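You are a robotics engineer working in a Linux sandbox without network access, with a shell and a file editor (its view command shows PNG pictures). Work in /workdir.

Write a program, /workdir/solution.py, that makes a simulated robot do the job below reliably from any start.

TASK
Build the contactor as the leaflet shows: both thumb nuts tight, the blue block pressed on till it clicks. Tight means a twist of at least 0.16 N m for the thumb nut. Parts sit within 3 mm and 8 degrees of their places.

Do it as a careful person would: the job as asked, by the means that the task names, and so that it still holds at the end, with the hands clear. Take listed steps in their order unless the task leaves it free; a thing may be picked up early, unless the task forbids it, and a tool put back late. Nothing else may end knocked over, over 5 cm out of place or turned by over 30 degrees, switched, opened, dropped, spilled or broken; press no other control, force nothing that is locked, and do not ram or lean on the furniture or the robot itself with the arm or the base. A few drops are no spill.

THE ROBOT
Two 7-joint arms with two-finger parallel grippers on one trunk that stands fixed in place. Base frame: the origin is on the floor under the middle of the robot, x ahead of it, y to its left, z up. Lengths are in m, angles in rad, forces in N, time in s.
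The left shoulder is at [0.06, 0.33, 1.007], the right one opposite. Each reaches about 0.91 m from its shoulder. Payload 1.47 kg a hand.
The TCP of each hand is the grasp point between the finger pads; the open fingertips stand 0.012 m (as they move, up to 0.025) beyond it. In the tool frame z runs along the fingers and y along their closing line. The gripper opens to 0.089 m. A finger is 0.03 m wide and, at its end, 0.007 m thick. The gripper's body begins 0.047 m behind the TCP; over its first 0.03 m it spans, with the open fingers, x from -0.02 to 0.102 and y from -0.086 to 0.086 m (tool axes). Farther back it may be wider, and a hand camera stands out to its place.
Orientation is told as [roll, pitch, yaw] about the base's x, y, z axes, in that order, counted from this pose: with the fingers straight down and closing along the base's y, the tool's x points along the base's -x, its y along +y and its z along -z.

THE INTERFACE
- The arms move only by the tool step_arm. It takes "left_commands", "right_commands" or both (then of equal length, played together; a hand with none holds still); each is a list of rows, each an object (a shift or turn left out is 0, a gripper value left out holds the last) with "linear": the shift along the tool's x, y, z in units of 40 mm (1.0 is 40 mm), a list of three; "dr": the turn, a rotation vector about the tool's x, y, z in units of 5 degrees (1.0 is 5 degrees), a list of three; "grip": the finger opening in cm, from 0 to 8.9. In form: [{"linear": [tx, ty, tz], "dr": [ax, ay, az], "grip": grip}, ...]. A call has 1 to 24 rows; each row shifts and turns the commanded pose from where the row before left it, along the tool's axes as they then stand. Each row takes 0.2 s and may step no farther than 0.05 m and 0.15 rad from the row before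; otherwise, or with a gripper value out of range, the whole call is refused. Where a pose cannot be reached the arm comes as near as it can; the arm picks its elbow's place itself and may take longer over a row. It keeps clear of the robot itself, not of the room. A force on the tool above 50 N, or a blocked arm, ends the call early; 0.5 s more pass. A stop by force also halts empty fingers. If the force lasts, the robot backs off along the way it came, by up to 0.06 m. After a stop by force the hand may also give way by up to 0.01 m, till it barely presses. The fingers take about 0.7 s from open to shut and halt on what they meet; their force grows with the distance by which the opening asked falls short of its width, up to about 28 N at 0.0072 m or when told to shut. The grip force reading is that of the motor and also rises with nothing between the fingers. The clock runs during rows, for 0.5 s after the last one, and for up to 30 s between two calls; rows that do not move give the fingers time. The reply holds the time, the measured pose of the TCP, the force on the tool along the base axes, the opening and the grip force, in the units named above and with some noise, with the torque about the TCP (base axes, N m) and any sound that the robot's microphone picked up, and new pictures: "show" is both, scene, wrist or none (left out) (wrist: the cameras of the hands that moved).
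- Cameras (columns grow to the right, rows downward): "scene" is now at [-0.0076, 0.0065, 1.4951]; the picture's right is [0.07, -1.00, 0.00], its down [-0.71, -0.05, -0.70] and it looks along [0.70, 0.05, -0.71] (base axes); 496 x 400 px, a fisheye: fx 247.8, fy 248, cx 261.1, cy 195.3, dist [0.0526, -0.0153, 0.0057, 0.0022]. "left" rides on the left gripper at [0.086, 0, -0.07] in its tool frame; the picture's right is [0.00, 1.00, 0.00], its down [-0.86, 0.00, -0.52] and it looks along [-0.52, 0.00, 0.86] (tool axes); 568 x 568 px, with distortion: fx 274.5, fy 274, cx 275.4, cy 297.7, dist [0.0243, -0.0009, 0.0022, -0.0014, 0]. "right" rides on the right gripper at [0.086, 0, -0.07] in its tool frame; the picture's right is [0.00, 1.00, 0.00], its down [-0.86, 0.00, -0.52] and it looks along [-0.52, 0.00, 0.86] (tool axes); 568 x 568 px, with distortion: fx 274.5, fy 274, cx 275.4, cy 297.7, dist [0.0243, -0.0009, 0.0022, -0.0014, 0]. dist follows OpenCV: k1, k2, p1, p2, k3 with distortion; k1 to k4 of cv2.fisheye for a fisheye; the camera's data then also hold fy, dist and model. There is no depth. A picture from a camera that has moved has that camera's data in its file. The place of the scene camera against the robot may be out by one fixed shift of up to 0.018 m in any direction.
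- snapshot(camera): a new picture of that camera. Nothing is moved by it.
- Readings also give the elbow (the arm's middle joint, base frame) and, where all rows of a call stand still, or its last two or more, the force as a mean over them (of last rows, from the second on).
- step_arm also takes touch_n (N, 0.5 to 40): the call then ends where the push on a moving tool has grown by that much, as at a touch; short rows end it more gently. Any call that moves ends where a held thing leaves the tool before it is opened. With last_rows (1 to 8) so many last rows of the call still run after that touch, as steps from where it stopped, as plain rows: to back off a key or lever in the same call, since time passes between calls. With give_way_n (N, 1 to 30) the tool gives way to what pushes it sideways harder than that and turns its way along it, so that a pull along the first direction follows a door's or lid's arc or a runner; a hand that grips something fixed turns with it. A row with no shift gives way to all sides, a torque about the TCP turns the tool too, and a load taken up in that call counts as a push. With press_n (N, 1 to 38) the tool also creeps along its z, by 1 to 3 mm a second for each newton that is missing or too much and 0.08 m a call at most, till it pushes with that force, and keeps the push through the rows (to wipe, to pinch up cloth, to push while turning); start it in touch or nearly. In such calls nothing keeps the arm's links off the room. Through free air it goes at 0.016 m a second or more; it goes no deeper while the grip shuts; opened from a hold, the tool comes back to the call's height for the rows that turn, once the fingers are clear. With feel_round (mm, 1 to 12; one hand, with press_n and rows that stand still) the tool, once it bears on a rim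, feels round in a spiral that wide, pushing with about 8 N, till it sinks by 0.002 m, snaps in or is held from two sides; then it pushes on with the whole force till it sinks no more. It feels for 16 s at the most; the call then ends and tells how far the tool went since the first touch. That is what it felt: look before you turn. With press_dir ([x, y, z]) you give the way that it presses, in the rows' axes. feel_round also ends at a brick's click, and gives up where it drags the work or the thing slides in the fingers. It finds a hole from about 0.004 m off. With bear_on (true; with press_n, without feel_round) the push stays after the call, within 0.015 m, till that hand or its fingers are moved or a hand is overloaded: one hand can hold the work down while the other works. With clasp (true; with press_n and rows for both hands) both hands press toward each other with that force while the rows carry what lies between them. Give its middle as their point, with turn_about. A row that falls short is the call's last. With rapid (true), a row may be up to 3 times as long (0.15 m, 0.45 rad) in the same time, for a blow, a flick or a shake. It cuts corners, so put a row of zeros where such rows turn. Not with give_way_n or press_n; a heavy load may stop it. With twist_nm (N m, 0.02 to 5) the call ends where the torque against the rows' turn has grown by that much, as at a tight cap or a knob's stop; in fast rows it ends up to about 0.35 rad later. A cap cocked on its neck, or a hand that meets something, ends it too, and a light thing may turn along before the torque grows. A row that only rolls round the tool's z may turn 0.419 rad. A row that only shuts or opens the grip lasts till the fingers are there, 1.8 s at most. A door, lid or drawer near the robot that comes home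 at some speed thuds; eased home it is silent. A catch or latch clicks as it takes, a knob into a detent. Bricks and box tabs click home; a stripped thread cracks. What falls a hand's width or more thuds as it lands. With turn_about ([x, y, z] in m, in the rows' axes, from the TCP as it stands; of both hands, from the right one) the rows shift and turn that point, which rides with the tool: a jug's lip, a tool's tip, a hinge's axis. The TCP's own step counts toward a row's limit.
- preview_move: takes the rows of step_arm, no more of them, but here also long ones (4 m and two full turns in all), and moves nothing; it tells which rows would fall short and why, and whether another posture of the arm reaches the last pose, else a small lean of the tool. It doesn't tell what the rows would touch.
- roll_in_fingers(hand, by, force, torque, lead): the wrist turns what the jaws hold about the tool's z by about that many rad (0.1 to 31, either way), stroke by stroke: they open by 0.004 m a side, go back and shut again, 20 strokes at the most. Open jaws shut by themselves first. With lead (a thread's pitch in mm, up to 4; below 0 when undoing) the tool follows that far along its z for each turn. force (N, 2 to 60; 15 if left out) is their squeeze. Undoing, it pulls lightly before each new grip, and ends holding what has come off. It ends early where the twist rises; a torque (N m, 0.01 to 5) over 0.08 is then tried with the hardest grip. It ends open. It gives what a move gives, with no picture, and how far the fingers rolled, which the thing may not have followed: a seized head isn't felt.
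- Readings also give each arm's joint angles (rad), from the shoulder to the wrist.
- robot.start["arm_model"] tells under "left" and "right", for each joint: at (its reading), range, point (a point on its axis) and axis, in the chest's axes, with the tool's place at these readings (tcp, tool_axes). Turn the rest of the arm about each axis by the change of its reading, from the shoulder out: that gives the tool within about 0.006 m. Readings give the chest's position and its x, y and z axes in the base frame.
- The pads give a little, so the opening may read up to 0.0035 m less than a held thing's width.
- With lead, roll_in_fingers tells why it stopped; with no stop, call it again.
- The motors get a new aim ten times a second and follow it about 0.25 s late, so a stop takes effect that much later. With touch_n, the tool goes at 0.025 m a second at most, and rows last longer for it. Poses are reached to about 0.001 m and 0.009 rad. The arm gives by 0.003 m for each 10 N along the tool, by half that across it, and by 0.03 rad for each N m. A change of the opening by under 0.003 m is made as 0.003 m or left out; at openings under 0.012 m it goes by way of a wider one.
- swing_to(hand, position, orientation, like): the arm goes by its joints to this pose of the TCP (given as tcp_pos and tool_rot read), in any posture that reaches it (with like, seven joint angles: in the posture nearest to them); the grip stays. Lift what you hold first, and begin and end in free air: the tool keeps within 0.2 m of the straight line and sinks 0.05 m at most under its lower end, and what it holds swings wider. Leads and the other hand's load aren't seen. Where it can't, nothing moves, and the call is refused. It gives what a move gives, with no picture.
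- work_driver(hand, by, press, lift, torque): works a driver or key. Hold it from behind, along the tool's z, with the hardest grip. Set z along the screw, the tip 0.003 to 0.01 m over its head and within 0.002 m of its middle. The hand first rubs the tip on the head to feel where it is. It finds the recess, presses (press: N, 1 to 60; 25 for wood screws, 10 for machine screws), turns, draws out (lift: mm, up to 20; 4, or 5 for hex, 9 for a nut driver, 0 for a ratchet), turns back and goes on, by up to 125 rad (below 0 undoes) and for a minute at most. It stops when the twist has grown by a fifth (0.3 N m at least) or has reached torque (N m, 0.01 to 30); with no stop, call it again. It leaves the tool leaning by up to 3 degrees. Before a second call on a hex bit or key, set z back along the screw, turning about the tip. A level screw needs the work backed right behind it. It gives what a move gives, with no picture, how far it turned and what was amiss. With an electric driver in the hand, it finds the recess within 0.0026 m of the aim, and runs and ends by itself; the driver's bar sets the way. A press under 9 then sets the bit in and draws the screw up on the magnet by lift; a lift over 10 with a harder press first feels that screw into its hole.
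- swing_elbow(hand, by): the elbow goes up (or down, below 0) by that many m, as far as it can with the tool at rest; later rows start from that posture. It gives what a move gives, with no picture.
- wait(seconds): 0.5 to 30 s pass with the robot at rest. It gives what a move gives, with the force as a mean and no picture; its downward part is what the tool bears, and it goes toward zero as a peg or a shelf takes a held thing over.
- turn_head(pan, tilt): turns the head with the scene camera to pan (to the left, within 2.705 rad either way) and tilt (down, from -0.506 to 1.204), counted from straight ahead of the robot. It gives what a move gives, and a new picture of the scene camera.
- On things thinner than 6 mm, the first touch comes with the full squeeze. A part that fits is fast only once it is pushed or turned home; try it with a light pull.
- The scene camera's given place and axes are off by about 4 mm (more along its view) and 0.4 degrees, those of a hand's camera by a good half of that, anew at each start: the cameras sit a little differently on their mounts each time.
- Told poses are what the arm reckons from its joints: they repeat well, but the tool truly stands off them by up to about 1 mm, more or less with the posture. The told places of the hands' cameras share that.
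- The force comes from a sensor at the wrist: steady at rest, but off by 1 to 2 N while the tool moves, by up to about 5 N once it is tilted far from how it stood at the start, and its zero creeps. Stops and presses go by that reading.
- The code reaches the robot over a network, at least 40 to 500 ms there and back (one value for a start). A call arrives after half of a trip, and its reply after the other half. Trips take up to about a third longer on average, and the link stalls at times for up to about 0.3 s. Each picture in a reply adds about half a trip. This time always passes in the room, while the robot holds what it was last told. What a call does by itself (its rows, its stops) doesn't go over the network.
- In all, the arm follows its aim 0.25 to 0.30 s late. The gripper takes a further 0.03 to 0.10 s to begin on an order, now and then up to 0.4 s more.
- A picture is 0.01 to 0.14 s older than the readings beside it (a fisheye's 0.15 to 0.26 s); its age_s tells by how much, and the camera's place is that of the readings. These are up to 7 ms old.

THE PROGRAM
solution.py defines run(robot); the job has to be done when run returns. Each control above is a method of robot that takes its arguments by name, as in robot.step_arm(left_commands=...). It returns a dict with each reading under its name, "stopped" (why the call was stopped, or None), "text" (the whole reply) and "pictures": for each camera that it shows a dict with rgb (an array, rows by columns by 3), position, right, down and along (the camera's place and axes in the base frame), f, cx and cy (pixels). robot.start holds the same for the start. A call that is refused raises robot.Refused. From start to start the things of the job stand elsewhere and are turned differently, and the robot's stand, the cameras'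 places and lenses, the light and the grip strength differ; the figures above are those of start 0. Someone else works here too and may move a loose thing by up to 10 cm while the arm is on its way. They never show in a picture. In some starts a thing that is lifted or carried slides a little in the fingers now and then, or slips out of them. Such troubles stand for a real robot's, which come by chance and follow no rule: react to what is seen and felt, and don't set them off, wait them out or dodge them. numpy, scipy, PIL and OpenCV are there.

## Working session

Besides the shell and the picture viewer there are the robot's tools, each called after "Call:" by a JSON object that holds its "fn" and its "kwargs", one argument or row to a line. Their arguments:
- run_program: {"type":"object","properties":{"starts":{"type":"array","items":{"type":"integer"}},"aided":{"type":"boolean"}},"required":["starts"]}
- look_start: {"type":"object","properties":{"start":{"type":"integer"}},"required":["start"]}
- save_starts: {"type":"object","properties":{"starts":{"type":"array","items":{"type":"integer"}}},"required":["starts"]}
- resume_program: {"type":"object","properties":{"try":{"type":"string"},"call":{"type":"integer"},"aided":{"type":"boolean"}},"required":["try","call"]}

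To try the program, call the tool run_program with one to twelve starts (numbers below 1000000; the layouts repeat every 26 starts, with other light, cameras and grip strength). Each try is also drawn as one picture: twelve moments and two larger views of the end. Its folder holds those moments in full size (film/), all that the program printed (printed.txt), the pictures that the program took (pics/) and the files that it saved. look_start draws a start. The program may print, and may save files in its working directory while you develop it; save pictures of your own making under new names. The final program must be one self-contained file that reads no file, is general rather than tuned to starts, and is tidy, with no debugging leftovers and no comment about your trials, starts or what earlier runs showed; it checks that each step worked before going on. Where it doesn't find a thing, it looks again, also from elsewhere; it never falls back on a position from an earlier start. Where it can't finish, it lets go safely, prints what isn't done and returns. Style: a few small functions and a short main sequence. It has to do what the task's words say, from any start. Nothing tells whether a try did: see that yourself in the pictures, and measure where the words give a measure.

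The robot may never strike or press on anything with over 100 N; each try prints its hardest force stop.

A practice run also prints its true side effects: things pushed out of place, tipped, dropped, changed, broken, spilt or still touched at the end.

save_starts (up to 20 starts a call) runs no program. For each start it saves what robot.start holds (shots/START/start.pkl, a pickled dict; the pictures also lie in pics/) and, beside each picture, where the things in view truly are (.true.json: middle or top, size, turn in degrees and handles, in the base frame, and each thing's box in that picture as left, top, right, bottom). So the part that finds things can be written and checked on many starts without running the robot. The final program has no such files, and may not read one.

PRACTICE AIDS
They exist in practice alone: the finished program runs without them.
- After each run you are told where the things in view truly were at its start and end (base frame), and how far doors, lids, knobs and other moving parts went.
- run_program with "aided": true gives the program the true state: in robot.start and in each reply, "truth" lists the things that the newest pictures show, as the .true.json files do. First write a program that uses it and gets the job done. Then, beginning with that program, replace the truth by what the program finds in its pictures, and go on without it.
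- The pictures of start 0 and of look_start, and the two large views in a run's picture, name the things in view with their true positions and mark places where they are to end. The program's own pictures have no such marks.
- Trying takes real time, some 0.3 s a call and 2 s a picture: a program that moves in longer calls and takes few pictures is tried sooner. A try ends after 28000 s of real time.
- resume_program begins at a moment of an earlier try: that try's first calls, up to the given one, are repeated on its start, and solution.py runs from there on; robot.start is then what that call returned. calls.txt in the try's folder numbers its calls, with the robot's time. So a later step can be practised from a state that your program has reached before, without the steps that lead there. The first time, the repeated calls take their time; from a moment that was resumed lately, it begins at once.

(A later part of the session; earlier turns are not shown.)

```bash
cd /workdir && cat src/c_vision.py
```

```text
# ---------------------------------------------------------------- seeing

def tool_pose(reply, side):
    turn = Rotation.from_euler('xyz', reply[side + '_tool_rot']).as_rotvec()
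    return nudge([*reply[side + '_tcp_pos'], *turn]) @ pose(pitch=180)


class Photo:
    """A hand camera's picture. `mount` corrects the camera's told place."""

    def __init__(self, reply, side, mount):
        picture = reply['pictures'][side]
        axes = Rotation.from_matrix(np.array([picture['right'], picture['down'], picture['along']]).T)
        self.camera = nudge([*picture['position'], *axes.as_rotvec()]) @ mount
        self.focal, self.centre = np.array([picture['f'], picture['fy']]), np.array([picture['cx'], picture['cy']])
        self.dist = np.array(picture['dist'], float)
        self.image = cv2.GaussianBlur(np.asarray(picture['rgb'], np.float32), (0, 0), 0.6)
        self.hand = gripper(round(reply[side + '_finger_gap'] / MM)), tool_pose(reply, side)

    def project(self, points):
        k1, k2, p1, p2, k3 = self.dist
        q = apply(inv(self.camera), points)
        x, y = np.moveaxis(q[..., :2] / np.maximum(q[..., 2:], MM), -1, 0)
        r = np.minimum(x * x + y * y, 4)
        k = 1 + r * (k1 + r * (k2 + r * k3)) + 2 * (p1 * y + p2 * x).clip(-0.1, 0.1)
        return np.stack([x * k + p2 * r, y * k + p1 * r], -1) * self.focal + self.centre

    def hit(self, pixel, height):
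        """Where the ray through a pixel meets that height."""
        flat = cv2.undistortPoints(((pixel - self.centre) / self.focal).reshape(-1, 1, 2), np.eye(3), self.dist)[:, 0]
        rays, eye = np.c_[flat, np.ones(len(flat))] @ self.camera[:3, :3].T, self.camera[:3, 3]
        return (eye + rays * (height - eye[2]) / rays[:, 2:]).reshape(*np.shape(pixel)[:-1], 3)

    def silhouette(self, shape, place):
        mask = np.zeros(self.image.shape[:2], np.uint8)
        for hull in shape.hulls:
            corners = np.int32(self.project(apply(place, hull)) * 8)
            cv2.fillConvexPoly(mask, cv2.convexHull(corners), 1, shift=3)
        return mask

    def tones(self):
        """Log colour ratios against the picture's greys, log brightness against the bench, and fine contrast."""
        logs = np.log(self.image + 8)
        red, yellow, bright = logs[..., 0] - logs[..., 1], logs[..., 1] - logs[..., 2], logs[..., 1].copy()
        grey = (abs(red) < 0.16) & (abs(yellow) < 0.16) & (abs(self.image.max(2) - 160) < 90)
        if grey.any():
            red, yellow = red - np.median(red[grey]), yellow - np.median(yellow[grey])
        bench = (red < -0.25) & (abs(yellow) < 0.15)
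        bright -= np.median(bright[bench] if bench.any() else bright)
        disc = cv2.getStructuringElement(cv2.MORPH_ELLIPSE, (9, 9))
        busy = cv2.morphologyEx(bright, cv2.MORPH_CLOSE, disc) - cv2.morphologyEx(bright, cv2.MORPH_OPEN, disc)
        busy = cv2.GaussianBlur(cv2.morphologyEx(busy, cv2.MORPH_CLOSE, disc).clip(0.05, 0.22), (0, 0), 1)
        return dict(red=red, yellow=yellow, bright=bright, busy=busy)

    def mask(self, kind, known=()):
        """Where the picture has the colour of this kind of part, but for the hand and the known parts."""
        match = np.all([(low < self.tones[k]) & (self.tones[k] < high) for k, (low, high) in COLOURS[kind].items()], axis=0)
        taken = np.max([self.silhouette(*self.hand)] + [self.silhouette(part.shape, part.pose) for part in known], axis=0)
        return cv2.morphologyEx(np.uint8(match), cv2.MORPH_CLOSE, np.ones((3, 3))) & ~cv2.dilate(taken, np.ones((7, 7)))


def cover(photo, mask, part, reach=2):
    """How well the part's silhouette covers the mask when shifted by up to `reach` pixels, and that shift."""
    shadow = photo.silhouette(part.shape, part.pose)
    x, y, w, h = cv2.boundingRect(shadow)
    if not w:
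        return 0, 0
    area = np.pad(mask, reach + 4)[y:y + h + 8 + 2 * reach, x:x + w + 8 + 2 * reach]
    match = cv2.matchTemplate(area, np.pad(shadow[y:y + h, x:x + w], 4), cv2.TM_CCOEFF_NORMED)
    return max(match.max(), 0), np.argwhere(match > match.max() - 0.01).mean(0)[::-1] - reach


def align(masks, part, reach, level=True):
    """Shifts the part (keeping its height, if `level`) onto each photo's mask, and tells how well it covers them."""
    A, b, middle = np.diag([1e-3, 1e-3, 1e4 if level else 1e-3]), np.zeros(3), part.middle
    for photo, mask in masks.items():
        score, shift = cover(photo, mask, part, reach)
        point = photo.hit(photo.project(middle) + shift, middle[2])
        ray = point - photo.camera[:3, 3]
        across = score ** 2 * (np.eye(3) - np.outer(ray, ray) / (ray @ ray))
        A, b = A + across, b + across @ (point - middle)
    part.pose = pose(*np.linalg.solve(A, b)) @ part.pose
    return np.mean([cover(photo, mask, part)[0] for photo, mask in masks.items()])


def hidden(photo, points, others):
    bodies = [photo.hand] + [(other.shape, other.pose) for other in others]
    return np.any([body.hides(apply(inv(place), photo.camera[:3, 3]), apply(inv(place), points), 0.5 * MM)
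                   for body, place in bodies], axis=0)


def visible_edges(photo, part, others):
    """The part's edge points that this picture can show apart: base frame, pixels and normals."""
    eye, shape = photo.camera[:3, 3], part.shape
    local = shape.edge_points(apply(inv(part.pose), eye))
    points = apply(part.pose, local)
    pixels = photo.project(points)
    along = photo.project(apply(part.pose, local + MM * shape.tangents)) - pixels
    normals = along[:, ::-1] * [1, -1] / (norm(along, axis=1, keepdims=True) + 1e-9)
    i = np.flatnonzero(((pixels > 6) & (pixels < len(photo.image) - 7)).all(1) & (norm(along, axis=1) > 0.25))
    i = i[~shape.hides(apply(inv(part.pose), eye), local[i], -0.1 * MM)]
    i = i[~hidden(photo, points[i], [p for p in others if p is not part and norm((p.pose - part.pose)[:2, 3]) < 0.2])]
    apart = pixels[i][None] - pixels[i][:, None]
    across = abs((apart * normals[i][:, None]).sum(2))
    parallel = abs(normals[i] @ normals[i].T) > 0.985
    i = i[~(parallel & (norm(apart, axis=2) < 6) & (across > 0.6) & (across < 2.8)).any(1)]
    return points[i], pixels[i], normals[i]


def edge_offsets(image, pixels, normals, reach):
    """How far along each normal the picture's nearest strong edge lies, and how strong it is."""
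    s = np.arange(-reach - 1, reach + 1.01, 0.5)
    beside = np.array([-1.0, 0, 1])[:, None] * (normals[:, ::-1] * [-1, 1])[:, None, None]
    grid = np.moveaxis(pixels[:, None, None] + s[:, None, None] * normals[:, None, None] + beside, -1, 0)[::-1]
    profile = np.stack([map_coordinates(layer, grid, order=1, mode='nearest').mean(2) for layer in np.moveaxis(image, 2, 0)], -1)
    slope = norm(profile[:, 2:] - profile[:, :-2], axis=2)
    before, here, after, s = slope[:, :-2], slope[:, 1:-1], slope[:, 2:], s[2:-2]
    score = np.where((here >= before) & (here > after), here * np.exp(-(s / reach) ** 2), 0)
    k = np.arange(len(pixels)), score.argmax(1)
    offset = s[k[1]] + 0.25 * (after[k] - before[k]) / np.maximum(2 * here[k] - before[k] - after[k], 1e-6)
    return np.where(score[k] > 0, offset, 0), np.where(score[k] > 0, here[k], 0)


def match_edges(photo, part, others, reach):
    points, pixels, normals = visible_edges(photo, part, others)
    return (points, pixels, normals, *edge_offsets(photo.image, pixels, normals, reach))


def support(photos, part, others=()):
    """The share of the part's edges that the pictures show in their place. A spring has only its silhouette."""
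    if part.kind == 'spring':
        return np.mean([cover(photo, photo.mask(part.kind), part)[0] for photo in photos]) - 0.15
    matches = [match_edges(photo, part, others, 2.5)[3:] for photo in photos]
    found = np.concatenate([(abs(offset) < 1.2) & (strength > 5) for offset, strength in matches])
    return float(found.sum() / max(len(found), 15))


def doubt(across, up, lean, yaw):
    """How far a pose may be out, from mm and degrees."""
    return np.r_[across * MM, across * MM, up * MM, np.radians([lean, lean, yaw])] + 1e-7


def fit(photos, parts, spread, others=(), reaches=(6, 4, 3, 2, 2), mount_spread=doubt(0, 0, 0, 0)):
    """Moves the parts, and the camera on its mount, till their edges meet the pictures'. Returns the camera's move."""
    stiffness = np.r_[np.tile(spread, len(parts)), mount_spread] ** -2.0
    moved, mount = np.zeros(len(stiffness)), np.eye(4)
    probes = [nudge(twist) for twist in np.eye(6) * 1e-6]
    for reach in reaches:
        A, b = np.diag(stiffness), -stiffness * moved
        for photo, (k, part) in itertools.product(photos, enumerate(parts)):
            points, pixels, normals, offset, strength = match_edges(photo, part, others, reach)
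            weight = (np.minimum(strength / 15, 1) * np.maximum(1 - (offset / reach / 0.8) ** 2, 0)) ** 2
            origin = pose(*part.pose[:3, 3])
            moves = [origin @ p @ inv(origin) for p in probes] + [photo.camera @ inv(photo.camera @ p) for p in probes]
            J = ((photo.project(np.array([apply(m, points) for m in moves])) - pixels) * normals).sum(2) * 1e6
            columns = np.r_[6 * k:6 * k + 6, -6:0]
            A[np.ix_(columns, columns)] += J * weight @ J.T
            b[columns] += J @ (weight * offset)
        step = np.linalg.solve(A, b)
        moved += step
        mount = mount @ nudge(step[-6:])
        for k, part in enumerate(parts):
            part.pose = turned_in_place(part.pose, step[6 * k:6 * k + 6])
        for photo in photos:
            photo.camera = photo.camera @ nudge(step[-6:])
    return mount


def blobs(photo, mask, kind):
    """The middle and half the size of each patch of the mask that is on the bench and large enough for such a part."""
    sizes = np.sort(SHAPES[kind].high - SHAPES[kind].low)
    _, _, stats, centres = cv2.connectedComponentsWithStats(cv2.morphologyEx(mask, cv2.MORPH_OPEN, np.ones((4, 4))))
    for (_, _, w, h, area), pixel in zip(stats[1:], centres[1:]):
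        x, y, z = photo.hit(pixel, MAT)
        scale = photo.focal[0] / apply(inv(photo.camera), np.array([x, y, z]))[2]
        if 0.48 < x < 1 and abs(y) < 0.62 and area > 0.3 * sizes[0] * sizes[2] * scale ** 2:
            yield pixel, min(max(w, h) // 2, 40)


def likeliest(masks, guesses, reach, spread, others):
    """The likeness and the part that come of the best of these guesses, shifted onto the masks and fitted."""
    level, photos, scored = spread[2] < MM, list(masks), [(0, None)]
    covering = sorted(((align(masks, part, reach, level), part) for part in guesses), key=lambda s: -s[0])
    covering = [part for colour, part in covering if colour > 0.45 and part.points[:, 2].min() > BENCH - 0.015]
    for part in covering[:4 if level else 24]:
        if part.kind != 'spring':
            fit(photos, [part], spread, others, (12, 9, 6, 4, 3, 2, 2)[2 * (level or reach < 30):])
        colour = np.mean([cover(photo, mask, part)[0] for photo, mask in masks.items()])
        scored.append((colour * support(photos, part, others), part))
    return max(scored, key=lambda s: s[0])


def spot_standing(photo, kind, level, known):
    """Parts of this kind that stand upright at that height, each with its likeness, leaving out what is known."""
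    mask = photo.mask(kind, known)
    turned = [Part(kind, pose(z=level, yaw=yaw)) for yaw in range(0, SYMMETRY[kind], 5)]
    for pixel, reach in blobs(photo, mask, kind):
        guesses = [part.moved_to(photo.hit(pixel, part.middle[2])) for part in turned]
        yield likeliest({photo: mask}, guesses, reach, doubt(5, 0, 0, 10), known)


def spot_lying(masks, kind, others):
    """The same for parts that lie anyhow and at any height, from the masks of pictures taken at several places."""
    photos, spins = list(masks), range(0, SYMMETRY[kind], 45)
    turned = [Part(kind, pose(yaw=yaw, pitch=pitch) @ pose(yaw=spin)) for pitch in range(0, STEEPEST[kind] + 1, 45)
              for yaw, spin in (itertools.product(range(0, 360, 15), spins) if pitch % 180 else
                                itertools.product(range(0, SYMMETRY[kind], 8), [0]))]
    for pixel, reach in blobs(photos[0], masks[photos[0]], kind):
        ray = np.array([photos[0].hit(pixel, z) for z in np.arange(BENCH, CLEAR, 3 * MM)])
        votes = sum(map_coordinates(cv2.GaussianBlur(np.float32(mask), (0, 0), reach / 3 + 1), photo.project(ray).T[::-1], order=1)
                    for photo, mask in masks.items())
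        middle = ray[votes.argmax()]
        showing = {photo: mask for photo, mask in masks.items() if not hidden(photo, middle[None] + [0, 0, 0.01], others)[0]}
        if len(showing) > 1:
            yield likeliest(showing, [part.moved_to(middle) for part in turned], reach, doubt(5, 5, 12, 10), others)
```

```bash
cd /workdir && cat src/d_arm.py src/e_bench.py
```

```text
# ---------------------------------------------------------------- moving

CLEAR = BENCH + 0.15  # nothing on the bench stands this high


def hand_pose(x, y, z, heading=0.0, tilt=0.0, roll=0.0):
    """Fingers down, the camera toward `heading`; `tilt` swings the fingertips that way."""
    return pose(x, y, z, heading, -tilt, 180 + roll)


def hand_figures(T):
    roll, pitch, heading = Rotation.from_matrix(T[:3, :3]).as_euler('xyz', degrees=True)
    return np.r_[T[:3, 3], heading, -pitch, wrap(roll - 180)]


def path_between(start, end, stride):
    a, b = hand_figures(start), hand_figures(end)
    count = int(max(norm((b - a)[:3]) / stride, norm((b - a)[3:]) / 7)) + 1
    return [hand_pose(*figures) for figures in np.linspace(a, b, count + 1)[1:]]


def overhead(grasp):
    """A pose from which the camera looks steeply down on what the fingers would hold at `grasp`."""
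    x, y, z, heading, tilt, _ = hand_figures(grasp)
    tilt = np.clip(tilt, 0, 40)
    return pose(x, y, 0, heading) @ hand_pose(0.06 * (tilt / 45 - 1), 0, max(z + 0.08, CLEAR + 0.025), 0, tilt)


class Arm:
    """One arm. `pose` is where the tool reads, `aim` where it was told to be, `held` its `load`'s pose in the tool."""

    def __init__(self, robot, side):
        self.robot, self.side, self.sign = robot, side, 1 if side == 'left' else -1
        self.shoulder = np.add(robot.start['arm_model'][side]['point'][1], robot.start['chest position'])
        self.mount, self.load, self.held = np.eye(4), None, None
        self.read(robot.start)

    def read(self, reply):
        self.pose = self.aim = tool_pose(reply, self.side)
        self.gap, self.squeezing = reply[self.side + '_finger_gap'], reply[self.side + '_grasp_force'] > 8
        if self.load:
            self.load.pose = self.pose @ self.held
            if self.gap < 3 * MM or 'left the tool' in str(reply['stopped']):
                self.load = None
                raise Trouble('it slipped out of the fingers')
        return reply

    def step(self, rows, aim, **options):
        reply = self.read(self.robot.step_arm(**{self.side + '_commands': rows}, **options))
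        if reply['stopped']:
            aim = at_height(aim, self.pose[2, 3])
        lag = twist_of(inv(aim) @ self.pose)
        if norm(lag[:3]) < 2.5 * MM and norm(lag[3:]) < 0.02:
            self.aim = aim @ nudge(0.15 * lag)
        return reply

    def follow(self, path, **options):
        """Whether the tool went all the way. Only a move with `touch_n` may end early."""
        for i in range(0, len(path), 24):
            leg = path[i:i + 24]
            twists = [twist_of(inv(p) @ q) for p, q in zip([self.aim] + leg, leg)]
            rows = [{'linear': (t[:3] / 0.04).tolist(), 'dr': (np.degrees(t[3:]) / 5).tolist()} for t in twists]
            if self.step(rows, leg[-1], **options)['stopped']:
                expect(options, 'the arm met something')
                return False
        return True

    def move(self, target, stride=0.04, **options):
        return self.follow(path_between(self.aim, target, stride), **options)

    def grip(self, gap):
        self.step([{'grip': min(gap * 100, 8.9)}, {}], self.aim)

    def release(self):
        self.load = None
        self.grip(self.gap + 0.008)

    def lower_to(self, target):
        """Across at the hand's height, then gently down. Where it touches something, it backs off a little."""
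        self.move(at_height(target, self.aim[2, 3]))
        arrived = self.move(target, 0.005, touch_n=4)
        if not arrived:
            self.move(raised(self.aim, 1.5 * MM))
        return arrived

    def travel(self, target):
        """With an empty hand: up, across above everything and down."""
        if self.aim[2, 3] < CLEAR + 0.02:
            self.move(at_height(self.aim, CLEAR + 0.025))
        expect(self.move(target) if target[2, 3] > CLEAR + 0.02 else self.lower_to(target), 'the hand met something')

    def look(self, target=None):
        if target is not None:
            self.travel(target)
        return Photo(self.step([{}], self.aim, show='wrist'), self.side, self.mount)

    def look_around(self, x, y):
        """Pictures from straight above a place on the bench and from both sides of it."""
        photos = []
        for aside in (0, -0.1 * self.sign, 0.1 * self.sign):
            tool = hand_pose(x, y + aside, CLEAR + 0.13, 0, np.interp(x, (0.55, 0.8), (10, 30))) @ pose(-0.086, 0, 0.07)
            while not self.reaches(tool):
                tool = pose(-0.01) @ tool
            photos.append(self.look(tool))
        return photos

    def park(self):
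        """Out of the other arm's way, with the elbow set upright again."""
        home = hand_pose(0.52, self.sign * 0.36, CLEAR + 0.12, 0, 15)
        if abs(self.pose - home).max() < 0.02:
            return
        self.move(at_height(self.aim, max(self.aim[2, 3], CLEAR + 0.075)))
        turn = Rotation.from_matrix((home @ pose(pitch=180))[:3, :3]).as_euler('xyz')
        try:
            self.read(self.robot.swing_to(hand=self.side, position=home[:3, 3].tolist(), orientation=turn.tolist(),
                                          like=[0, 0, 0, 2, 0, 1, 0]))
        except self.robot.Refused:
            say('SWING REFUSED')  #D
            self.move(home)

    def reaches(self, T, spare=0.0):
        """Whether the arm gets there without stretching out, winding up or straightening its wrist."""
        flange, (heading, tilt) = apply(T, np.array([0, 0, -0.247])) - self.shoulder, hand_figures(T)[3:5]
        stretch = np.hypot(flange @ T[:3, 2], norm(np.cross(flange, T[:3, 2])) - 0.076)
        return stretch < 0.625 - spare and (50 < abs(heading) < 130 if not -25 < tilt < 45 else abs(heading) < 140)


def arm_at(arms, y):
    """The arm on that side of the bench, with the other one out of its way."""
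    near, far = arms if y > 0 else arms[::-1]
    far.park()
    return near


# ---------------------------------------------------------------- keeping track of the parts

KITS = {'left': dict(housing=1, carrier=1, coil=1, pad=1, core=1, spring=2),
        'right': dict(cover=1, block=1, bridge=3, terminal=6, nut=2)}
SEEN = 0.45  # the share of its edges that a part has to show
PLAY = 0.012  # how much wider than a part the fingers open to take it
LIKELY = 0.36  # the likeness from which a part counts as found


def sweeps(bodies, points, margin):
    """Whether these bodies (shape, pose) come that near to any of the points on their way down from above."""
    below = bodies[0][1][:3, 3] - [0, 0, 100]
    points = points[norm((points - below)[:, :2], axis=1) < 0.25]
    return any(shape.hides(apply(inv(place), below), apply(inv(place), points), margin).any() for shape, place in bodies)


def hand_at(tool, gap):
    return [(gripper(round(gap / MM)), tool), (CAMERA_AND_WRIST, tool)]


class Bench:
    """What is known of the things on the bench."""

    def __init__(self):
        self.built, self.loose = [], []
        self.pins = []  # on which the springs stood
        self.outlines = {}  # of each arm's kit
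        self.barred = []  # tool poses that the hand did not get down to
        self.upset = False  # whether the last attempt went wrong

    @property
    def parts(self):
        return self.built + self.loose

    def obstacles(self, but):
        return np.vstack([np.zeros(3)] + [part.points for part in self.parts + self.pins if part is not but])

    def access(self, arm, part):
        """A test of whether the arm's open fingers get down to a grip on the part, with `spare` room."""
        obstacles = self.obstacles(part)

        def gets_at(tool, width, spare=0.0):
            return (width < 0.08 and arm.reaches(tool, spare) and all(norm((tool - T) * [1, 1, 1, 20]) > 0.2 for T in self.barred)
                    and not sweeps(hand_at(tool, width + PLAY), obstacles, MM + spare))
        return gets_at

    def gather(self, photos, kind, count):
        """Takes note of up to `count` parts of a kind that stand on a mat."""
        found = sorted((s for photo in photos for s in spot_standing(photo, kind, MAT, self.parts)), key=lambda s: -s[0])
        new = []
        for likeness, part in found:
            if likeness > LIKELY and len(new) < count and all(norm(part.middle - p.middle) > 0.015 for p in new):
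                new.append(part)
        say('gather', kind, len(new), np.array([s for s, p in found[:2 * count + 1]]))  #D
        self.loose += new
        return new

    def recognise(self, photos, kind):
        """The likeness and the part for the likeliest unknown thing of this kind in the pictures."""
        found = [(0, None)]
        for colour in (kind, 'flank') if kind == 'core' else (kind,):
            known = self.loose + [part for part in self.built if part.kind == ('base' if colour in ('flank', 'cover') else kind)]
            found += spot_lying({photo: photo.mask(colour, known) for photo in photos}, kind, self.parts)
        return max(found, key=lambda s: s[0])

    def correct(self, part, place):
        """Takes note that a part is at that place. What is built moves as one."""
        moved = place @ inv(part.pose)
        for other in self.built if part in self.built else [part]:
            other.pose = moved @ other.pose

    def locate(self, photos, part, spread):
        """Refines a part's pose, and tells whether the newest picture shows it there."""
        others, tried = [p for p in self.parts if p is not part and (p.sure or p.kind != part.kind)], []
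        for shift in ((0, 0, 0), (0, 3, 0), (0, -3, 0), (3, 0, 0), (-3, 0, 0)):
            guess = part.moved_to(part.middle + np.multiply(shift, MM))
            if part.kind == 'spring':
                align({photo: photo.mask(part.kind) for photo in photos}, guess, 10)
            else:
                fit(photos, [guess], spread, others)
            tried.append((support(photos, guess, others) + 0.03 * (not tried), guess))
            if tried[-1][0] > 0.9:
                break
        best = max(tried, key=lambda t: t[0])[1]
        seen = support(photos[-1:], best, others) > SEEN
        say('locate', part.kind, fig(best.pose), 'by', fig(inv(part.pose) @ best.pose)[[0, 1, 2, 5]], np.array([support([p], best, others) for p in photos]), np.array([t[0] for t in tried]), err(best))  #D
        if seen:
            self.correct(part, best.pose)
        return seen

    def free_places(self, arm, part, turn=pose(), lowest=0.0):
        """Places on the arm's mat for the part, turned so and its middle at least `lowest` over it, the roomiest first."""
        others, outline = cKDTree(self.obstacles(part)[:, :2]), self.outlines[arm.side]
        now, places = part.points[::5, :2], []
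        for yaw in (0, 30, -30, 75, -75):
            turned = Part(part.kind, pose(yaw=yaw) @ turn @ part.pose)
            z = MAT + max(turned.middle[2] - turned.points[:, 2].min(), lowest)
            for x, y in itertools.product(np.arange(0.56, 0.79, 0.015), arm.sign * np.arange(0.14, 0.45, 0.02)):
                laid = turned.moved_to((x, y, z))
                points = laid.points[::5, :2]
                outside = max((points @ outline[:, :2].T + outline[:, 2]).max(), 0)
                trail = np.linspace(points, now, 6) if part.kind == 'housing' else points  # it is slid, not lifted
                room = min(others.query(trail, distance_upper_bound=0.05)[0].min(), 0.04)
                places.append((2 * outside - room + 0.05 * norm(laid.middle - part.middle) + abs(yaw) / 3000, laid.pose))
        return [place for _, place in sorted(places, key=lambda p: p[0])[:400]]


def survey(arms, bench, side):
    """Finds the parts on one mat and, by seeing them from several sides, how that arm's camera sits on its hand."""
    y, kit = 0.27 if side == 'left' else -0.27, KITS[side]
    arm, bench.loose = arm_at(arms, y), [part for part in bench.loose if part.kind not in kit]
    arm.park()
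    photos = [arm.look(hand_pose(0.56, y, 1.0, 0, 25)), arm.look(hand_pose(0.67, y, 0.98, 0, 31))]
    parts = [part for kind, count in kit.items() for part in bench.gather(photos, kind, count)]
    solid = [part for part in parts if part.kind != 'spring']
    expect(len(solid) > 2, f'the {side} kit was not found')
    for headings in ((0, 35), (90, -90)):
        photos += [arm.look(hand_pose(0.63, y, CLEAR, heading)) for heading in headings]
        arm.mount = arm.mount @ fit(photos, solid, doubt(5, 0.3, 0, 5), bench.parts, (10, 7, 5, 3, 2, 2), doubt(3, 3, 0.4, 0.4))
    for spring in [part for part in parts if part not in solid]:
        bench.locate(photos[:4], spring, None)
        bench.pins.append(Part('pin', spring.pose))
    bench.outlines[side] = ConvexHull(np.vstack([part.points[:, :2] for part in parts])).equations
    missing = collections.Counter(kit) - collections.Counter(part.kind for part in parts)
    bench.loose += [Part(kind, pose(0.68, y, MAT), sure=False) for kind in missing.elements()]
    say('mount', fig(arm.mount), len(parts), min(support(photos, p, bench.parts) for p in solid))  #D


def search(arms, bench, kind, near):
    """Looks for a part near a place, then all over the bench, and takes note of how it lies."""
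    places = sorted(itertools.product((0.6, 0.78), (-0.42, -0.22, -0.03, 0.03, 0.22, 0.42)), key=lambda p: norm(p - near[:2]))
    for place in [near[:2]] + places:
        for _ in range(2):
            likeness, part = bench.recognise(arm_at(arms, place[1]).look_around(*place), kind)
            say('search', kind, np.array(place), round(likeness, 2), part and fig(part.pose), part and err(part), '' if likeness > LIKELY else truth(kind))  #D
            if likeness < LIKELY / 2:
                break
            if likeness > LIKELY and norm(part.middle[:2] - place) < 0.05:
                level = Part(kind, pose(yaw=yaw_of(part.pose))).moved_to(part.middle)
                bench.loose.append(level if abs(level.points - part.points).max() < 2 * MM else part)
                return
            place = part.middle[:2]


def spares(arms, bench, kind):
    """The loose parts of a kind, after looking for every part that has gone astray."""
    strays = [part for part in bench.loose if not part.sure]
    if all(part.kind != kind for part in bench.loose):
        strays.append(Part(kind, pose(0.74, -0.01)))
    bench.loose = [part for part in bench.loose if part.sure]
    for part in strays:
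        search(arms, bench, part.kind, part.middle)
    found = [part for part in bench.loose if part.kind == kind]
    expect(found, 'it was not found')
    return found


def find_contactor(arm, bench):
    """Finds what is built afresh if it has been pushed aside."""
    body = [part for part in bench.built if part.kind in ('base', 'housing', 'cover')][-1]
    photos = arm.look_around(*body.middle[:2])
    if not bench.locate(photos[::-1], body, doubt(3, 0, 0, 3)):
        _, found = max(spot_standing(photos[0], body.kind, body.pose[2, 3], bench.loose), key=lambda s: s[0], default=(0, None))
        expect(found, 'the contactor was not found')
        bench.correct(body, min(found.alike(), key=lambda T: norm(T - body.pose)))
        bench.locate(photos[::-1], body, doubt(3, 0, 0, 3))
```

```bash
cd /workdir && cat src/f_handling.py
```

```text
# ---------------------------------------------------------------- handling

# How parts are held for fitting: the hand's heading against the part, the fingertips' place on it, its width there (mm).
Hold = collections.namedtuple('Hold', 'heading x y z width')
HOLDS = {
    'base': [Hold(heading, STUD, 0, 85, 6) for heading in (90, 50, 130)],
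    'pad': [Hold(180, 0, 0, 3.5, 18)], 'core': [Hold(180, 0, 0, 18, 18)], 'coil': [Hold(180, 0, 0, 2, 46)],
    'spring': [Hold(90, 0, 0, 30, 13)], 'carrier': [Hold(90, 0, 0, 18, 10)], 'housing': [Hold(180, 0, 0, 50, 58)],
    'terminal': [Hold(90, 0, 2, 2, 14), Hold(-90, 0, 2, 2, 14)], 'bridge': [Hold(90, 0, 0, 2, 14)],
    'cover': [Hold(0, 0, 0, 16, 58)], 'nut': [Hold(90, 0, 0, 3, 24)], 'block': [Hold(90, 0, 0, 6, 44)],
}
# By these a part can be moved about where the fingers do not get round all of it.
HANDLES = {'spring': Shape(rod(13, 20, 44)), 'carrier': Shape(box(10, 10, 30, 42)),
           'housing': Shape(box(5, 6, 71.5, 79, 0, -PEG)), 'cover': Shape(box(20, 26, 35.5, 42))}


def fitting_grips(arm, part, place, steepest=40):
    """Grips (the tool's pose, the width, the part's pose to match) by which the arm can fit the part at that place."""
    starts = sorted(part.alike(), key=lambda T: abs(wrap(yaw_of(T) - yaw_of(place))))
    for hold, tilt, start in itertools.product(HOLDS[part.kind], range(0, steepest + 1, 4), starts):
        tips = np.array([hold.x, hold.y, hold.z + 15 * np.sin(np.radians(tilt))]) * MM
        on_part = hand_pose(*tips, hold.heading, tilt) @ pose(z=-fingertip(hold.width * MM))
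        if arm.reaches(place @ on_part):
            yield start @ on_part, hold.width * MM, start


def rough_grip(part, shape, heading, tilt, aside=0.0):
    """The grip that takes a part, however it lies, by that shape. A tilted hand uses its fingers' lowest corners."""
    points = apply(pose(yaw=-heading) @ part.pose, shape.points)
    (x, y, z), width = (points.min(0) + points.max(0)) / 2, min(np.ptp(points[:, 1]), 0.1)
    x += aside + np.clip(tilt / 20, -1, 1) * (0.015 * np.cos(np.radians(tilt)) - 2 * MM)
    z = max(points[:, 2].min() + 1.5 * MM, z - 8 * MM) + 0.015 * abs(np.sin(np.radians(tilt)))
    return pose(yaw=heading) @ hand_pose(x, y, z, 0, tilt) @ pose(z=-fingertip(width)), width, part.pose


def moving_grips(part):
    """Rough grips, the squarest first, at which the fingers do not come down on the part itself."""
    along = yaw_of(part.pose, abs(part.pose[2, :3]).argmin())
    for skew, aside, tilt, shape, quarter in itertools.product(
            (0, 15, -15, 30, -30, 45), (0, 0.01, -0.01), (0, 10, 20, 30, -15, 40, 50),
            (part.shape, HANDLES.get(part.kind)), (0, 90, 180, 270)):
        if shape:
            tool, width, start = rough_grip(part, shape, along + skew + quarter, tilt, aside)
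            if not sweeps(hand_at(tool, width + PLAY), part.points, -0.5 * MM):
                yield tool, width, start


def tipping_grips(part):
    """Pairs of grips on a fallen part: tilting the hand from the first to the second turns it a quarter toward upright."""
    for half, tilts in ((180, (55, -35)), (0, (-35, 55))) if part.fallen else ():
        yield [rough_grip(part, HANDLES.get(part.kind, part.shape), part.lie + half, tilt) for tilt in tilts]


def pick(arm, bench, part, grip, slack):
    """Looks at the part from two heights and closes the fingers on it, within `slack` of the depth and width meant."""
    tool, width, part.pose = grip
    on_part, part.sure, photos = inv(part.pose) @ tool, False, []
    arm.travel(overhead(tool))
    arm.grip(width + PLAY)
    for spread, above in ((doubt(5, 0, 0, 5), part.points[:, 2].max() + 0.036 - tool[2, 3]), (doubt(3, 3, 0, 3), 0)):
        photos.append(arm.look())
        expect(bench.locate(photos, part, spread) or not part.upright, 'it is no longer where it was')
        tool = raised(part.pose @ on_part, above)
        if not arm.lower_to(tool) and arm.pose[2, 3] > tool[2, 3] + slack:
            bench.barred.append(part.pose @ on_part)
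            raise Trouble('the fingers did not get round it')
    arm.grip(0)
    say('gripped', arm.gap, round(width, 4), hand_figures(arm.pose)[3:])  #D
    expect(max(width - 2 * slack, 3 * MM) < arm.gap < width + 2.5 * MM, 'the fingers did not close on it')
    middle = apply(arm.pose, apply(inv(arm.pose), part.middle) * [1, 0, 1] + apply(inv(tool), part.middle) * [0, 1, 0])
    part.pose = Part(part.kind, arm.pose @ inv(on_part)).moved_to(middle).pose  # the fingers square and centre it
    if part.kind != 'spring':
        fit([arm.look()], [part], doubt(0.7, 0.05, 0, 0.05), bench.parts)
    arm.load, arm.held = part, inv(arm.pose) @ part.pose


def route(arm, obstacles, stops, margin):
    """The tool's path with its load over these stops, rising wherever something stands in the way."""
    path = [arm.aim]
    for stop in stops:
        for tool in path_between(path[-1], at_height(stop, path[-1][2, 3]), 0.02):
            tool = at_height(tool, path[-1][2, 3])
            while sweeps(hand_at(tool, arm.gap) + [(arm.load.shape, tool @ arm.held)], obstacles, margin):
                tool = raised(tool, 0.012)
                path.append(raised(path[-1], 0.012))
            path.append(tool)
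    return path


def carry(arm, bench, place, lift=0.012):
    """Brings the load over a place: straight there, or round from behind if that keeps it much lower."""
    arm.move(raised(arm.aim, lift), 0.005)
    end, obstacles = place @ inv(arm.held), bench.obstacles(arm.load)
    straight, around = (route(arm, obstacles, stops, min(lift, 0.012)) for stops in
                        ([end], [pose(0.085, 0.1 * arm.sign) @ end, pose(0.085) @ end, end]))
    say('carry', len(straight), len(around), round((straight[-1] - around[-1])[2, 3], 3))  #D
    arm.follow(around if around[-1][2, 3] < straight[-1][2, 3] - 0.055 else straight)


def put_down(arm, bench, place, lift=0.012):
    """Carries the load to a place, lowers it till it bears and lets go."""
    part = arm.load
    climb = Part(part.kind, place).points[:, 2].min() - part.points[:, 2].min()
    carry(arm, bench, place, lift + max(climb, 0))
    arm.move(raised(place, -0.01) @ inv(arm.held), 0.002, touch_n=3)
    arm.release()
    part.pose = place


def shift(arm, bench, part, place):
    """Lays a part so that it is nearer to being fitted at that place: more upright, flat, within reach, in the open."""
    gets_at = bench.access(arm, part)

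    def leads_on(between):
        laid = Part(part.kind, between)
        ways = tipping_grips(laid) if laid.fallen else zip(fitting_grips(arm, laid, place, 12))
        return any(all(gets_at(tool, width, 0.006) for tool, width, _ in way) for way in ways)

    if not part.fallen:
        part.pose = min(part.alike(), key=lambda T: abs(wrap(yaw_of(T) - yaw_of(place))))
    quarter_turn = pose(yaw=part.lie, pitch=-90) @ pose(yaw=-part.lie)
    tipping = [first for first, _ in tipping_grips(part)]
    for grips, turn, lowest in ((tipping, quarter_turn, 0.022), (moving_grips(part), pose(), 0)):
        places = None
        for tool, width, start in (grip for grip in grips if gets_at(*grip[:2])):
            if places is None:
                places = bench.free_places(arm, part, turn, lowest)
                places = list(itertools.islice(filter(leads_on, places), 80)) or places[:80]
            for between in (T for T in places if gets_at(T @ inv(start) @ tool, width)):
                say('via', fig(between), hand_figures(tool)[3:], hand_figures(between @ inv(start) @ tool)[3:])  #D
                was_upright = part.upright
                pick(arm, bench, part, (tool, width, start), 0.02)
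                put_down(arm, bench, between, 0.003 if part.kind == 'housing' and width < 0.02 else 0.012 + lowest)
                part.sure = was_upright
                return
    raise Trouble('the fingers cannot get at it')


def fetch(arms, bench, kind, place):
    """Takes a part so that it can be fitted at that place, after shifting it as often as need be. Returns the arm."""
    def order(part):
        in_the_way = norm((part.pose - bench.built[0].pose)[:2, 3]) < 0.12
        turn = abs(wrap(yaw_of(part.pose) - yaw_of(place), SYMMETRY[kind])) if part.upright else 45
        return not in_the_way, turn // 45, abs(part.middle[1])

    for _ in range(8):
        part = min(spares(arms, bench, kind), key=order)
        arm = arm_at(arms, part.middle[1])
        gets_at = bench.access(arm, part)
        for grip in fitting_grips(arm, part, place) if part.upright else ():
            if gets_at(*grip[:2]):
                pick(arm, bench, part, grip, 2.5 * MM)
                return arm
        part.sure = False
        shift(arm, bench, part, place)
    raise Trouble('it could not be stood up within reach')
```

```bash
cd /workdir && cat src/g_building.py; cat dev/m6.py; cat dev/build.py; cat dev/final.py
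```

```text
# ---------------------------------------------------------------- building

# `seat` is the part's place on its `mate`. It meets the mate `entry` mm above that and is let go `short` mm above it.
Step = collections.namedtuple('Step', 'kind mate seat entry short', defaults=[0])
WORKPLACE = pose(0.615, 0.008, BENCH, -90)
STEPS = [
    Step('pad', 'base', pose(z=0.006), 16, 13),
    Step('core', 'base', pose(z=0.014), 8),
    Step('coil', 'base', pose(z=0.024), 26),
    *[Step('spring', 'base', pose(s * STUD * MM, z=0.014), 114, 18) for s in SIDES],
    Step('carrier', 'base', pose(z=0.053), 72),
    Step('housing', 'base', pose(z=0.006), 62),
    *[Step('terminal', 'housing', pose(x * MM, s * PEG * MM, 0.072, 90 - 90 * s), 8) for s in SIDES for x in POLES],
    *[Step('bridge', 'carrier', pose(x * MM, z=0.039), 13) for x in POLES],
    Step('cover', 'housing', pose(z=0.072), 18),
    *[Step('nut', 'cover', pose(s * STUD * MM, z=0.036), 14, 6) for s in SIDES],
    Step('block', 'cover', pose(z=0.036), 6),
]


def place_base(arms, bench):
    """Sets the base down square, where both hands reach it from straight above."""
    base, = spares(arms, bench, 'base')
    arm, off = arm_at(arms, -1), inv(WORKPLACE) @ base.pose
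    if norm(off[:2, 3]) > 0.01 or abs(wrap(yaw_of(off), 180)) > 5 or not base.upright:
        base.sure = False
        grips = [grip for grip in fitting_grips(arm, base, WORKPLACE) if bench.access(arm, base)(*grip[:2])]
        expect(grips, 'the fingers cannot get at it')
        pick(arm, bench, base, grips[0], 2.5 * MM)
        put_down(arm, bench, WORKPLACE)
    base.pose, base.sure = min(base.alike(), key=lambda T: norm(T - WORKPLACE)), False
    above = hand_pose(*base.middle[:2], CLEAR + 0.025)
    photos = [arm.look(pose(-0.06) @ above), arm.look(above)]
    expect(bench.locate(photos, base, doubt(3, 2, 0, 3)), 'it does not stand where it was put')
    bench.loose.remove(base)
    bench.built.append(base)


def check_hold(arm, bench):
    """Looks whether the load has slid down in the fingers, and by how much."""
    photo, part, tried = arm.look(), arm.load, []
    others = [other for other in bench.parts if other is not part]
    for slide in (0, 2.5, 5, 7.5, 10, 12.5, 15) if part.kind != 'spring' else ():
        guess = Part(part.kind, raised(part.pose, -slide * MM))
        fit([photo], [guess], doubt(0.2, 2, 1, 0.1) if slide else doubt(0.5, 0.2, 0.3, 0.2), others, (3, 3, 2))
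        tried.append((support([photo], guess, others) + 0.15 * (slide == 0), guess.pose))
    seen, where = max(tried, key=lambda t: t[0], default=(1, part.pose))
    say('slid', fig(inv(part.pose) @ where), np.array([t[0] for t in tried]), arm.gap, err(part))  #D
    expect(seen > 0.55, 'it has turned in the fingers')
    if norm((where - part.pose)[:3, 3]) > 2 * MM:
        say('TROUBLE slide')  #D
        part.pose, arm.held = where, inv(arm.pose) @ where
    return photo


def line_up(arm, bench, mate, step):
    """Brings the load just over its seat and measures the mate afresh."""
    carry(arm, bench, mate.pose @ step.seat)
    photos = [check_hold(arm, bench)]
    bench.locate(photos, mate, doubt(3, 0, 0, 3))
    if not arm.move(raised(mate.pose @ step.seat, (step.entry + 5) * MM) @ inv(arm.held), 0.003, touch_n=3):
        arm.move(raised(arm.aim, 4 * MM))
    photos.append(check_hold(arm, bench))
    expect(bench.locate(photos, mate, doubt(2, 0.5, 0, 2)), 'the contactor is no longer where it was')


def lower(arm, bench, place):
    """Lowers the load lightly. Where it bears too early, it is lifted and tried again along a small spiral."""
    centre, lowest, tries = place, np.inf, 0
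    while tries < 40:
        radius, angle = 0.3 * MM * np.sqrt(tries), 2.4 * tries
        wobble = 0.008 * np.sin(np.array([0.9, 1.3, 2.0]) * tries)
        aim = turned_in_place(centre, [radius * np.cos(angle), radius * np.sin(angle), 0, *wobble]) @ inv(arm.held)
        arm.move(at_height(aim, arm.aim[2, 3]))
        arm.move(raised(aim, -1.5 * MM), MM, touch_n=2)
        say('peck', tries, fig(inv(place) @ arm.pose @ arm.held))  #D
        above = (arm.load.pose - place)[2, 3]
        if above < min(1.6 + 0.2 * tries, 2.2) * MM:
            return
        if above < lowest - 3 * MM:
            centre, lowest, tries = pose(*(aim @ arm.held - place)[:3, 3]) @ place, above, 0
        arm.move(raised(arm.aim, 2 * MM))
        tries += 1
        if tries % 10 == 3:
            check_hold(arm, bench)
    raise Trouble('it does not go down onto its seat')


def tighten(arm, nut):
    """Runs the nut down its stud till the wrist feels well over the twist asked for."""
    if not arm.load:
        tool, width, _ = next(fitting_grips(arm, nut, nut.pose))
        arm.grip(width + PLAY)
        arm.travel(tool)
    arm.load = None
    for _ in range(6):
        reply = arm.read(arm.robot.roll_in_fingers(hand=arm.side, by=25, lead=1.0, torque=0.25))
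        say('roll', fig(arm.pose), reply['fingers rolled'], reply['stopped'], reply.get('heard'))  #D
        if 'rose to the torque' in str(reply['stopped']):
            return
    raise Trouble('it did not come tight')


def press_home(arm, block):
    """Presses on the block's ridge, to both sides of its middle, harder and harder till it clicks."""
    ridge = block.pose @ hand_pose(0, 0, 0.031 + fingertip(0.02), 90)
    arm.travel(raised(ridge, 0.008))
    arm.grip(0.02)
    arm.move(raised(ridge, -3 * MM), MM, touch_n=3)
    for force in (15, 24, 32, 38, 38):
        reply = arm.step([{}] * 10, arm.aim, press_n=force)
        say('press', force, reply[arm.side + '_wrist_force'], (arm.pose - ridge)[:3, 3] * 1000, reply.get('heard'))  #D
        if any(sound in str(reply.get('heard')) for sound in ('snap', 'click')):
            return
    raise Trouble('it did not click')


def is_seated(arm, bench, mate, step):
    part = Part(step.kind, mate.pose @ step.seat)
    above = hand_pose(*part.middle[:2], max(part.points[:, 2].max() + 0.08, CLEAR + 0.025))
    photos = [arm.look(above), arm.look(pose(-0.06) @ above)]
    bench.locate(photos, mate, doubt(2, 1, 0, 2))
    part.pose = mate.pose @ step.seat
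    seen = bench.locate(photos, part, doubt(2, 2, 0, 2))
    colour = max(cover(photo, photo.mask(part.kind), part)[0] for photo in photos)
    off = twist_of(inv(mate.pose @ step.seat) @ part.pose)
    say('seated', seen, round(float(colour), 2), fig(nudge(off)))  #D
    return seen and colour > 0.35 and max(norm(off[:2]), off[2]) < 3 * MM and norm(off[3:]) < np.radians(8)


def install(arms, bench, step):
    """Fetches one part and fits it, unless an attempt that went wrong has left it in its place."""
    mate = next(part for part in bench.built if part.kind == step.mate)
    arm = arm_at(arms, 1 if step.kind in KITS['left'] else -1)
    if bench.upset:
        find_contactor(arm, bench)
    if not (bench.upset and is_seated(arm, bench, mate, step)):
        arm = fetch(arms, bench, step.kind, mate.pose @ step.seat)
        line_up(arm, bench, mate, step)
        lower(arm, bench, raised(mate.pose @ step.seat, step.short * MM))
    if step.kind == 'nut':
        tighten(arm, Part(step.kind, mate.pose @ step.seat))
    if arm.load:
        arm.release()
    expect(is_seated(arm, bench, mate, step), 'it does not sit in its place')
    part = Part(step.kind, mate.pose @ step.seat)
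    if step.kind == 'block':
        press_home(arm, part)
    bench.loose = [p for p in bench.loose if p.kind != step.kind or (p.sure and norm(p.middle - part.middle) > 5 * MM)]
    bench.built.append(part)


def withdraw(arm, bench):
    """Puts back what the hand still holds, lets go and clears the bench."""
    mishaps = contextlib.suppress(Trouble, arm.robot.Refused)
    with mishaps:
        if arm.load:
            places = [T for T in bench.free_places(arm, arm.load) if arm.reaches(T @ inv(arm.held))]
            put_down(arm, bench, WORKPLACE if arm.load.kind == 'base' else (places + [arm.load.pose])[0])
    with mishaps:
        if arm.load or (arm.squeezing and arm.gap > 3 * MM):
            arm.release()
        arm.park()


def persist(job, arms, bench, *details):
    """Does a job, and after a mishap clears up and tries it again."""
    for attempt in range(6):
        bench.upset = attempt > 0
        try:
            return job(arms, bench, *details)
        except (Trouble, arms[0].robot.Refused) as mishap:
            reason = str(mishap)
            say('TROUBLE', details and details[0][0], reason)  #D
            mark('trouble')  #D
        finally:
            for arm in arms:
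                withdraw(arm, bench)
    raise Trouble(reason)


def run(robot):
    arms, bench = [Arm(robot, 'left'), Arm(robot, 'right')], Bench()
    try:
        for side in KITS:
            persist(survey, arms, bench, side)
        persist(place_base, arms, bench)
        for step in STEPS:
            persist(install, arms, bench, step)
        print('The contactor is built: both nuts are tight and the block has clicked on.')
    except Trouble as reason:
        left = (['base'] + [step.kind for step in STEPS])[len(bench.built):]
        print(f'Stopped at the {left[0]}: {reason}. Not fitted: {", ".join(left)}.')
INJECT={}
def inject(robot):
    """drop the load at a random point of a carry to the assembly"""
    rng=np.random.default_rng(int(abs(robot.start['left_tcp_pos'][1])*1e4)+robot.n);global line_up
    plain_line_up=line_up;done=set()
    def faulty(arm,bench,mate,step):
        key=len(bench.built)
        if key in done or (RESUME and key==START) or rng.random()>INJECT.get(step.kind,0):
            done.add(key);return plain_line_up(arm,bench,mate,step)
        done.add(key);calls=[]
        def follow(path,**o):
            calls.append(1)
            if len(calls)<2: return Arm.follow(arm,path,**o)
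            del arm.follow
            k=rng.integers(len(path)//3,len(path));Arm.follow(arm,path[:k])
            t=twist_of(inv(arm.aim)@path[k]);part,arm.load=arm.load,None
            say('INJECT',part.kind,k,len(path),fig(part.pose))
            arm.step([{'linear':(t[:3]/.04).tolist(),'grip':arm.gap*100+.8},{},{}],path[k])
            arm.move(raised(arm.aim,.002));raise Trouble('it slipped out of the fingers')
        arm.follow=follow
        try: plain_line_up(arm,bench,mate,step)
        finally: arm.__dict__.pop('follow',0)
    line_up=faulty
def devmain(robot):
    global START
    if not WORLD:
        WORLD[:]=L,R,bench=Arm(robot,'left'),Arm(robot,'right'),Bench()
        for side in KITS: persist(survey,[L,R],bench,side)
    L,R,bench=WORLD;arms=[L,R];START=len(bench.built);inject(robot)
    again=[RESUME and not all(p.sure for p in bench.loose)]
    def job(arms,bench,*a):
        if again and again.pop(): raise Trouble('resumed')
        return (install if a else place_base)(arms,bench,*a)
    if not bench.built: mark('base');persist(job,arms,bench)
    for step in STEPS[len(bench.built)-1:]:
        if step.kind==globals().get('UNTIL'): break
        mark(step.kind);persist(job,arms,bench,step)
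    mark('end');say('DONE')
import sys,pickle,base64,glob
# usage: build.py devmain.py [try call]
src=''.join(open(f).read() for f in sorted(glob.glob('/workdir/src/*.py')))
res=None
if len(sys.argv)>2:
    log,st=pickle.load(open(f'/workdir/runs/{sys.argv[2]}/log.pkl','rb'));n=int(sys.argv[3]);res=(n,base64.b64encode(st[n][1]).decode());print(st[n][0])
open('/workdir/solution.py','w').write(src+open('/workdir/dev/harness.py').read()+f'\nRESUME={res!r}\n'+open(sys.argv[1]).read()+'\n'+__import__('os').environ.get('X','')+'\n')
import glob
src=''.join(open(f).read() for f in sorted(glob.glob('/workdir/src/*.py')))
open('/workdir/solution.py','w').write(''.join(l for l in src.splitlines(True) if not l.rstrip().endswith('#D')))
```

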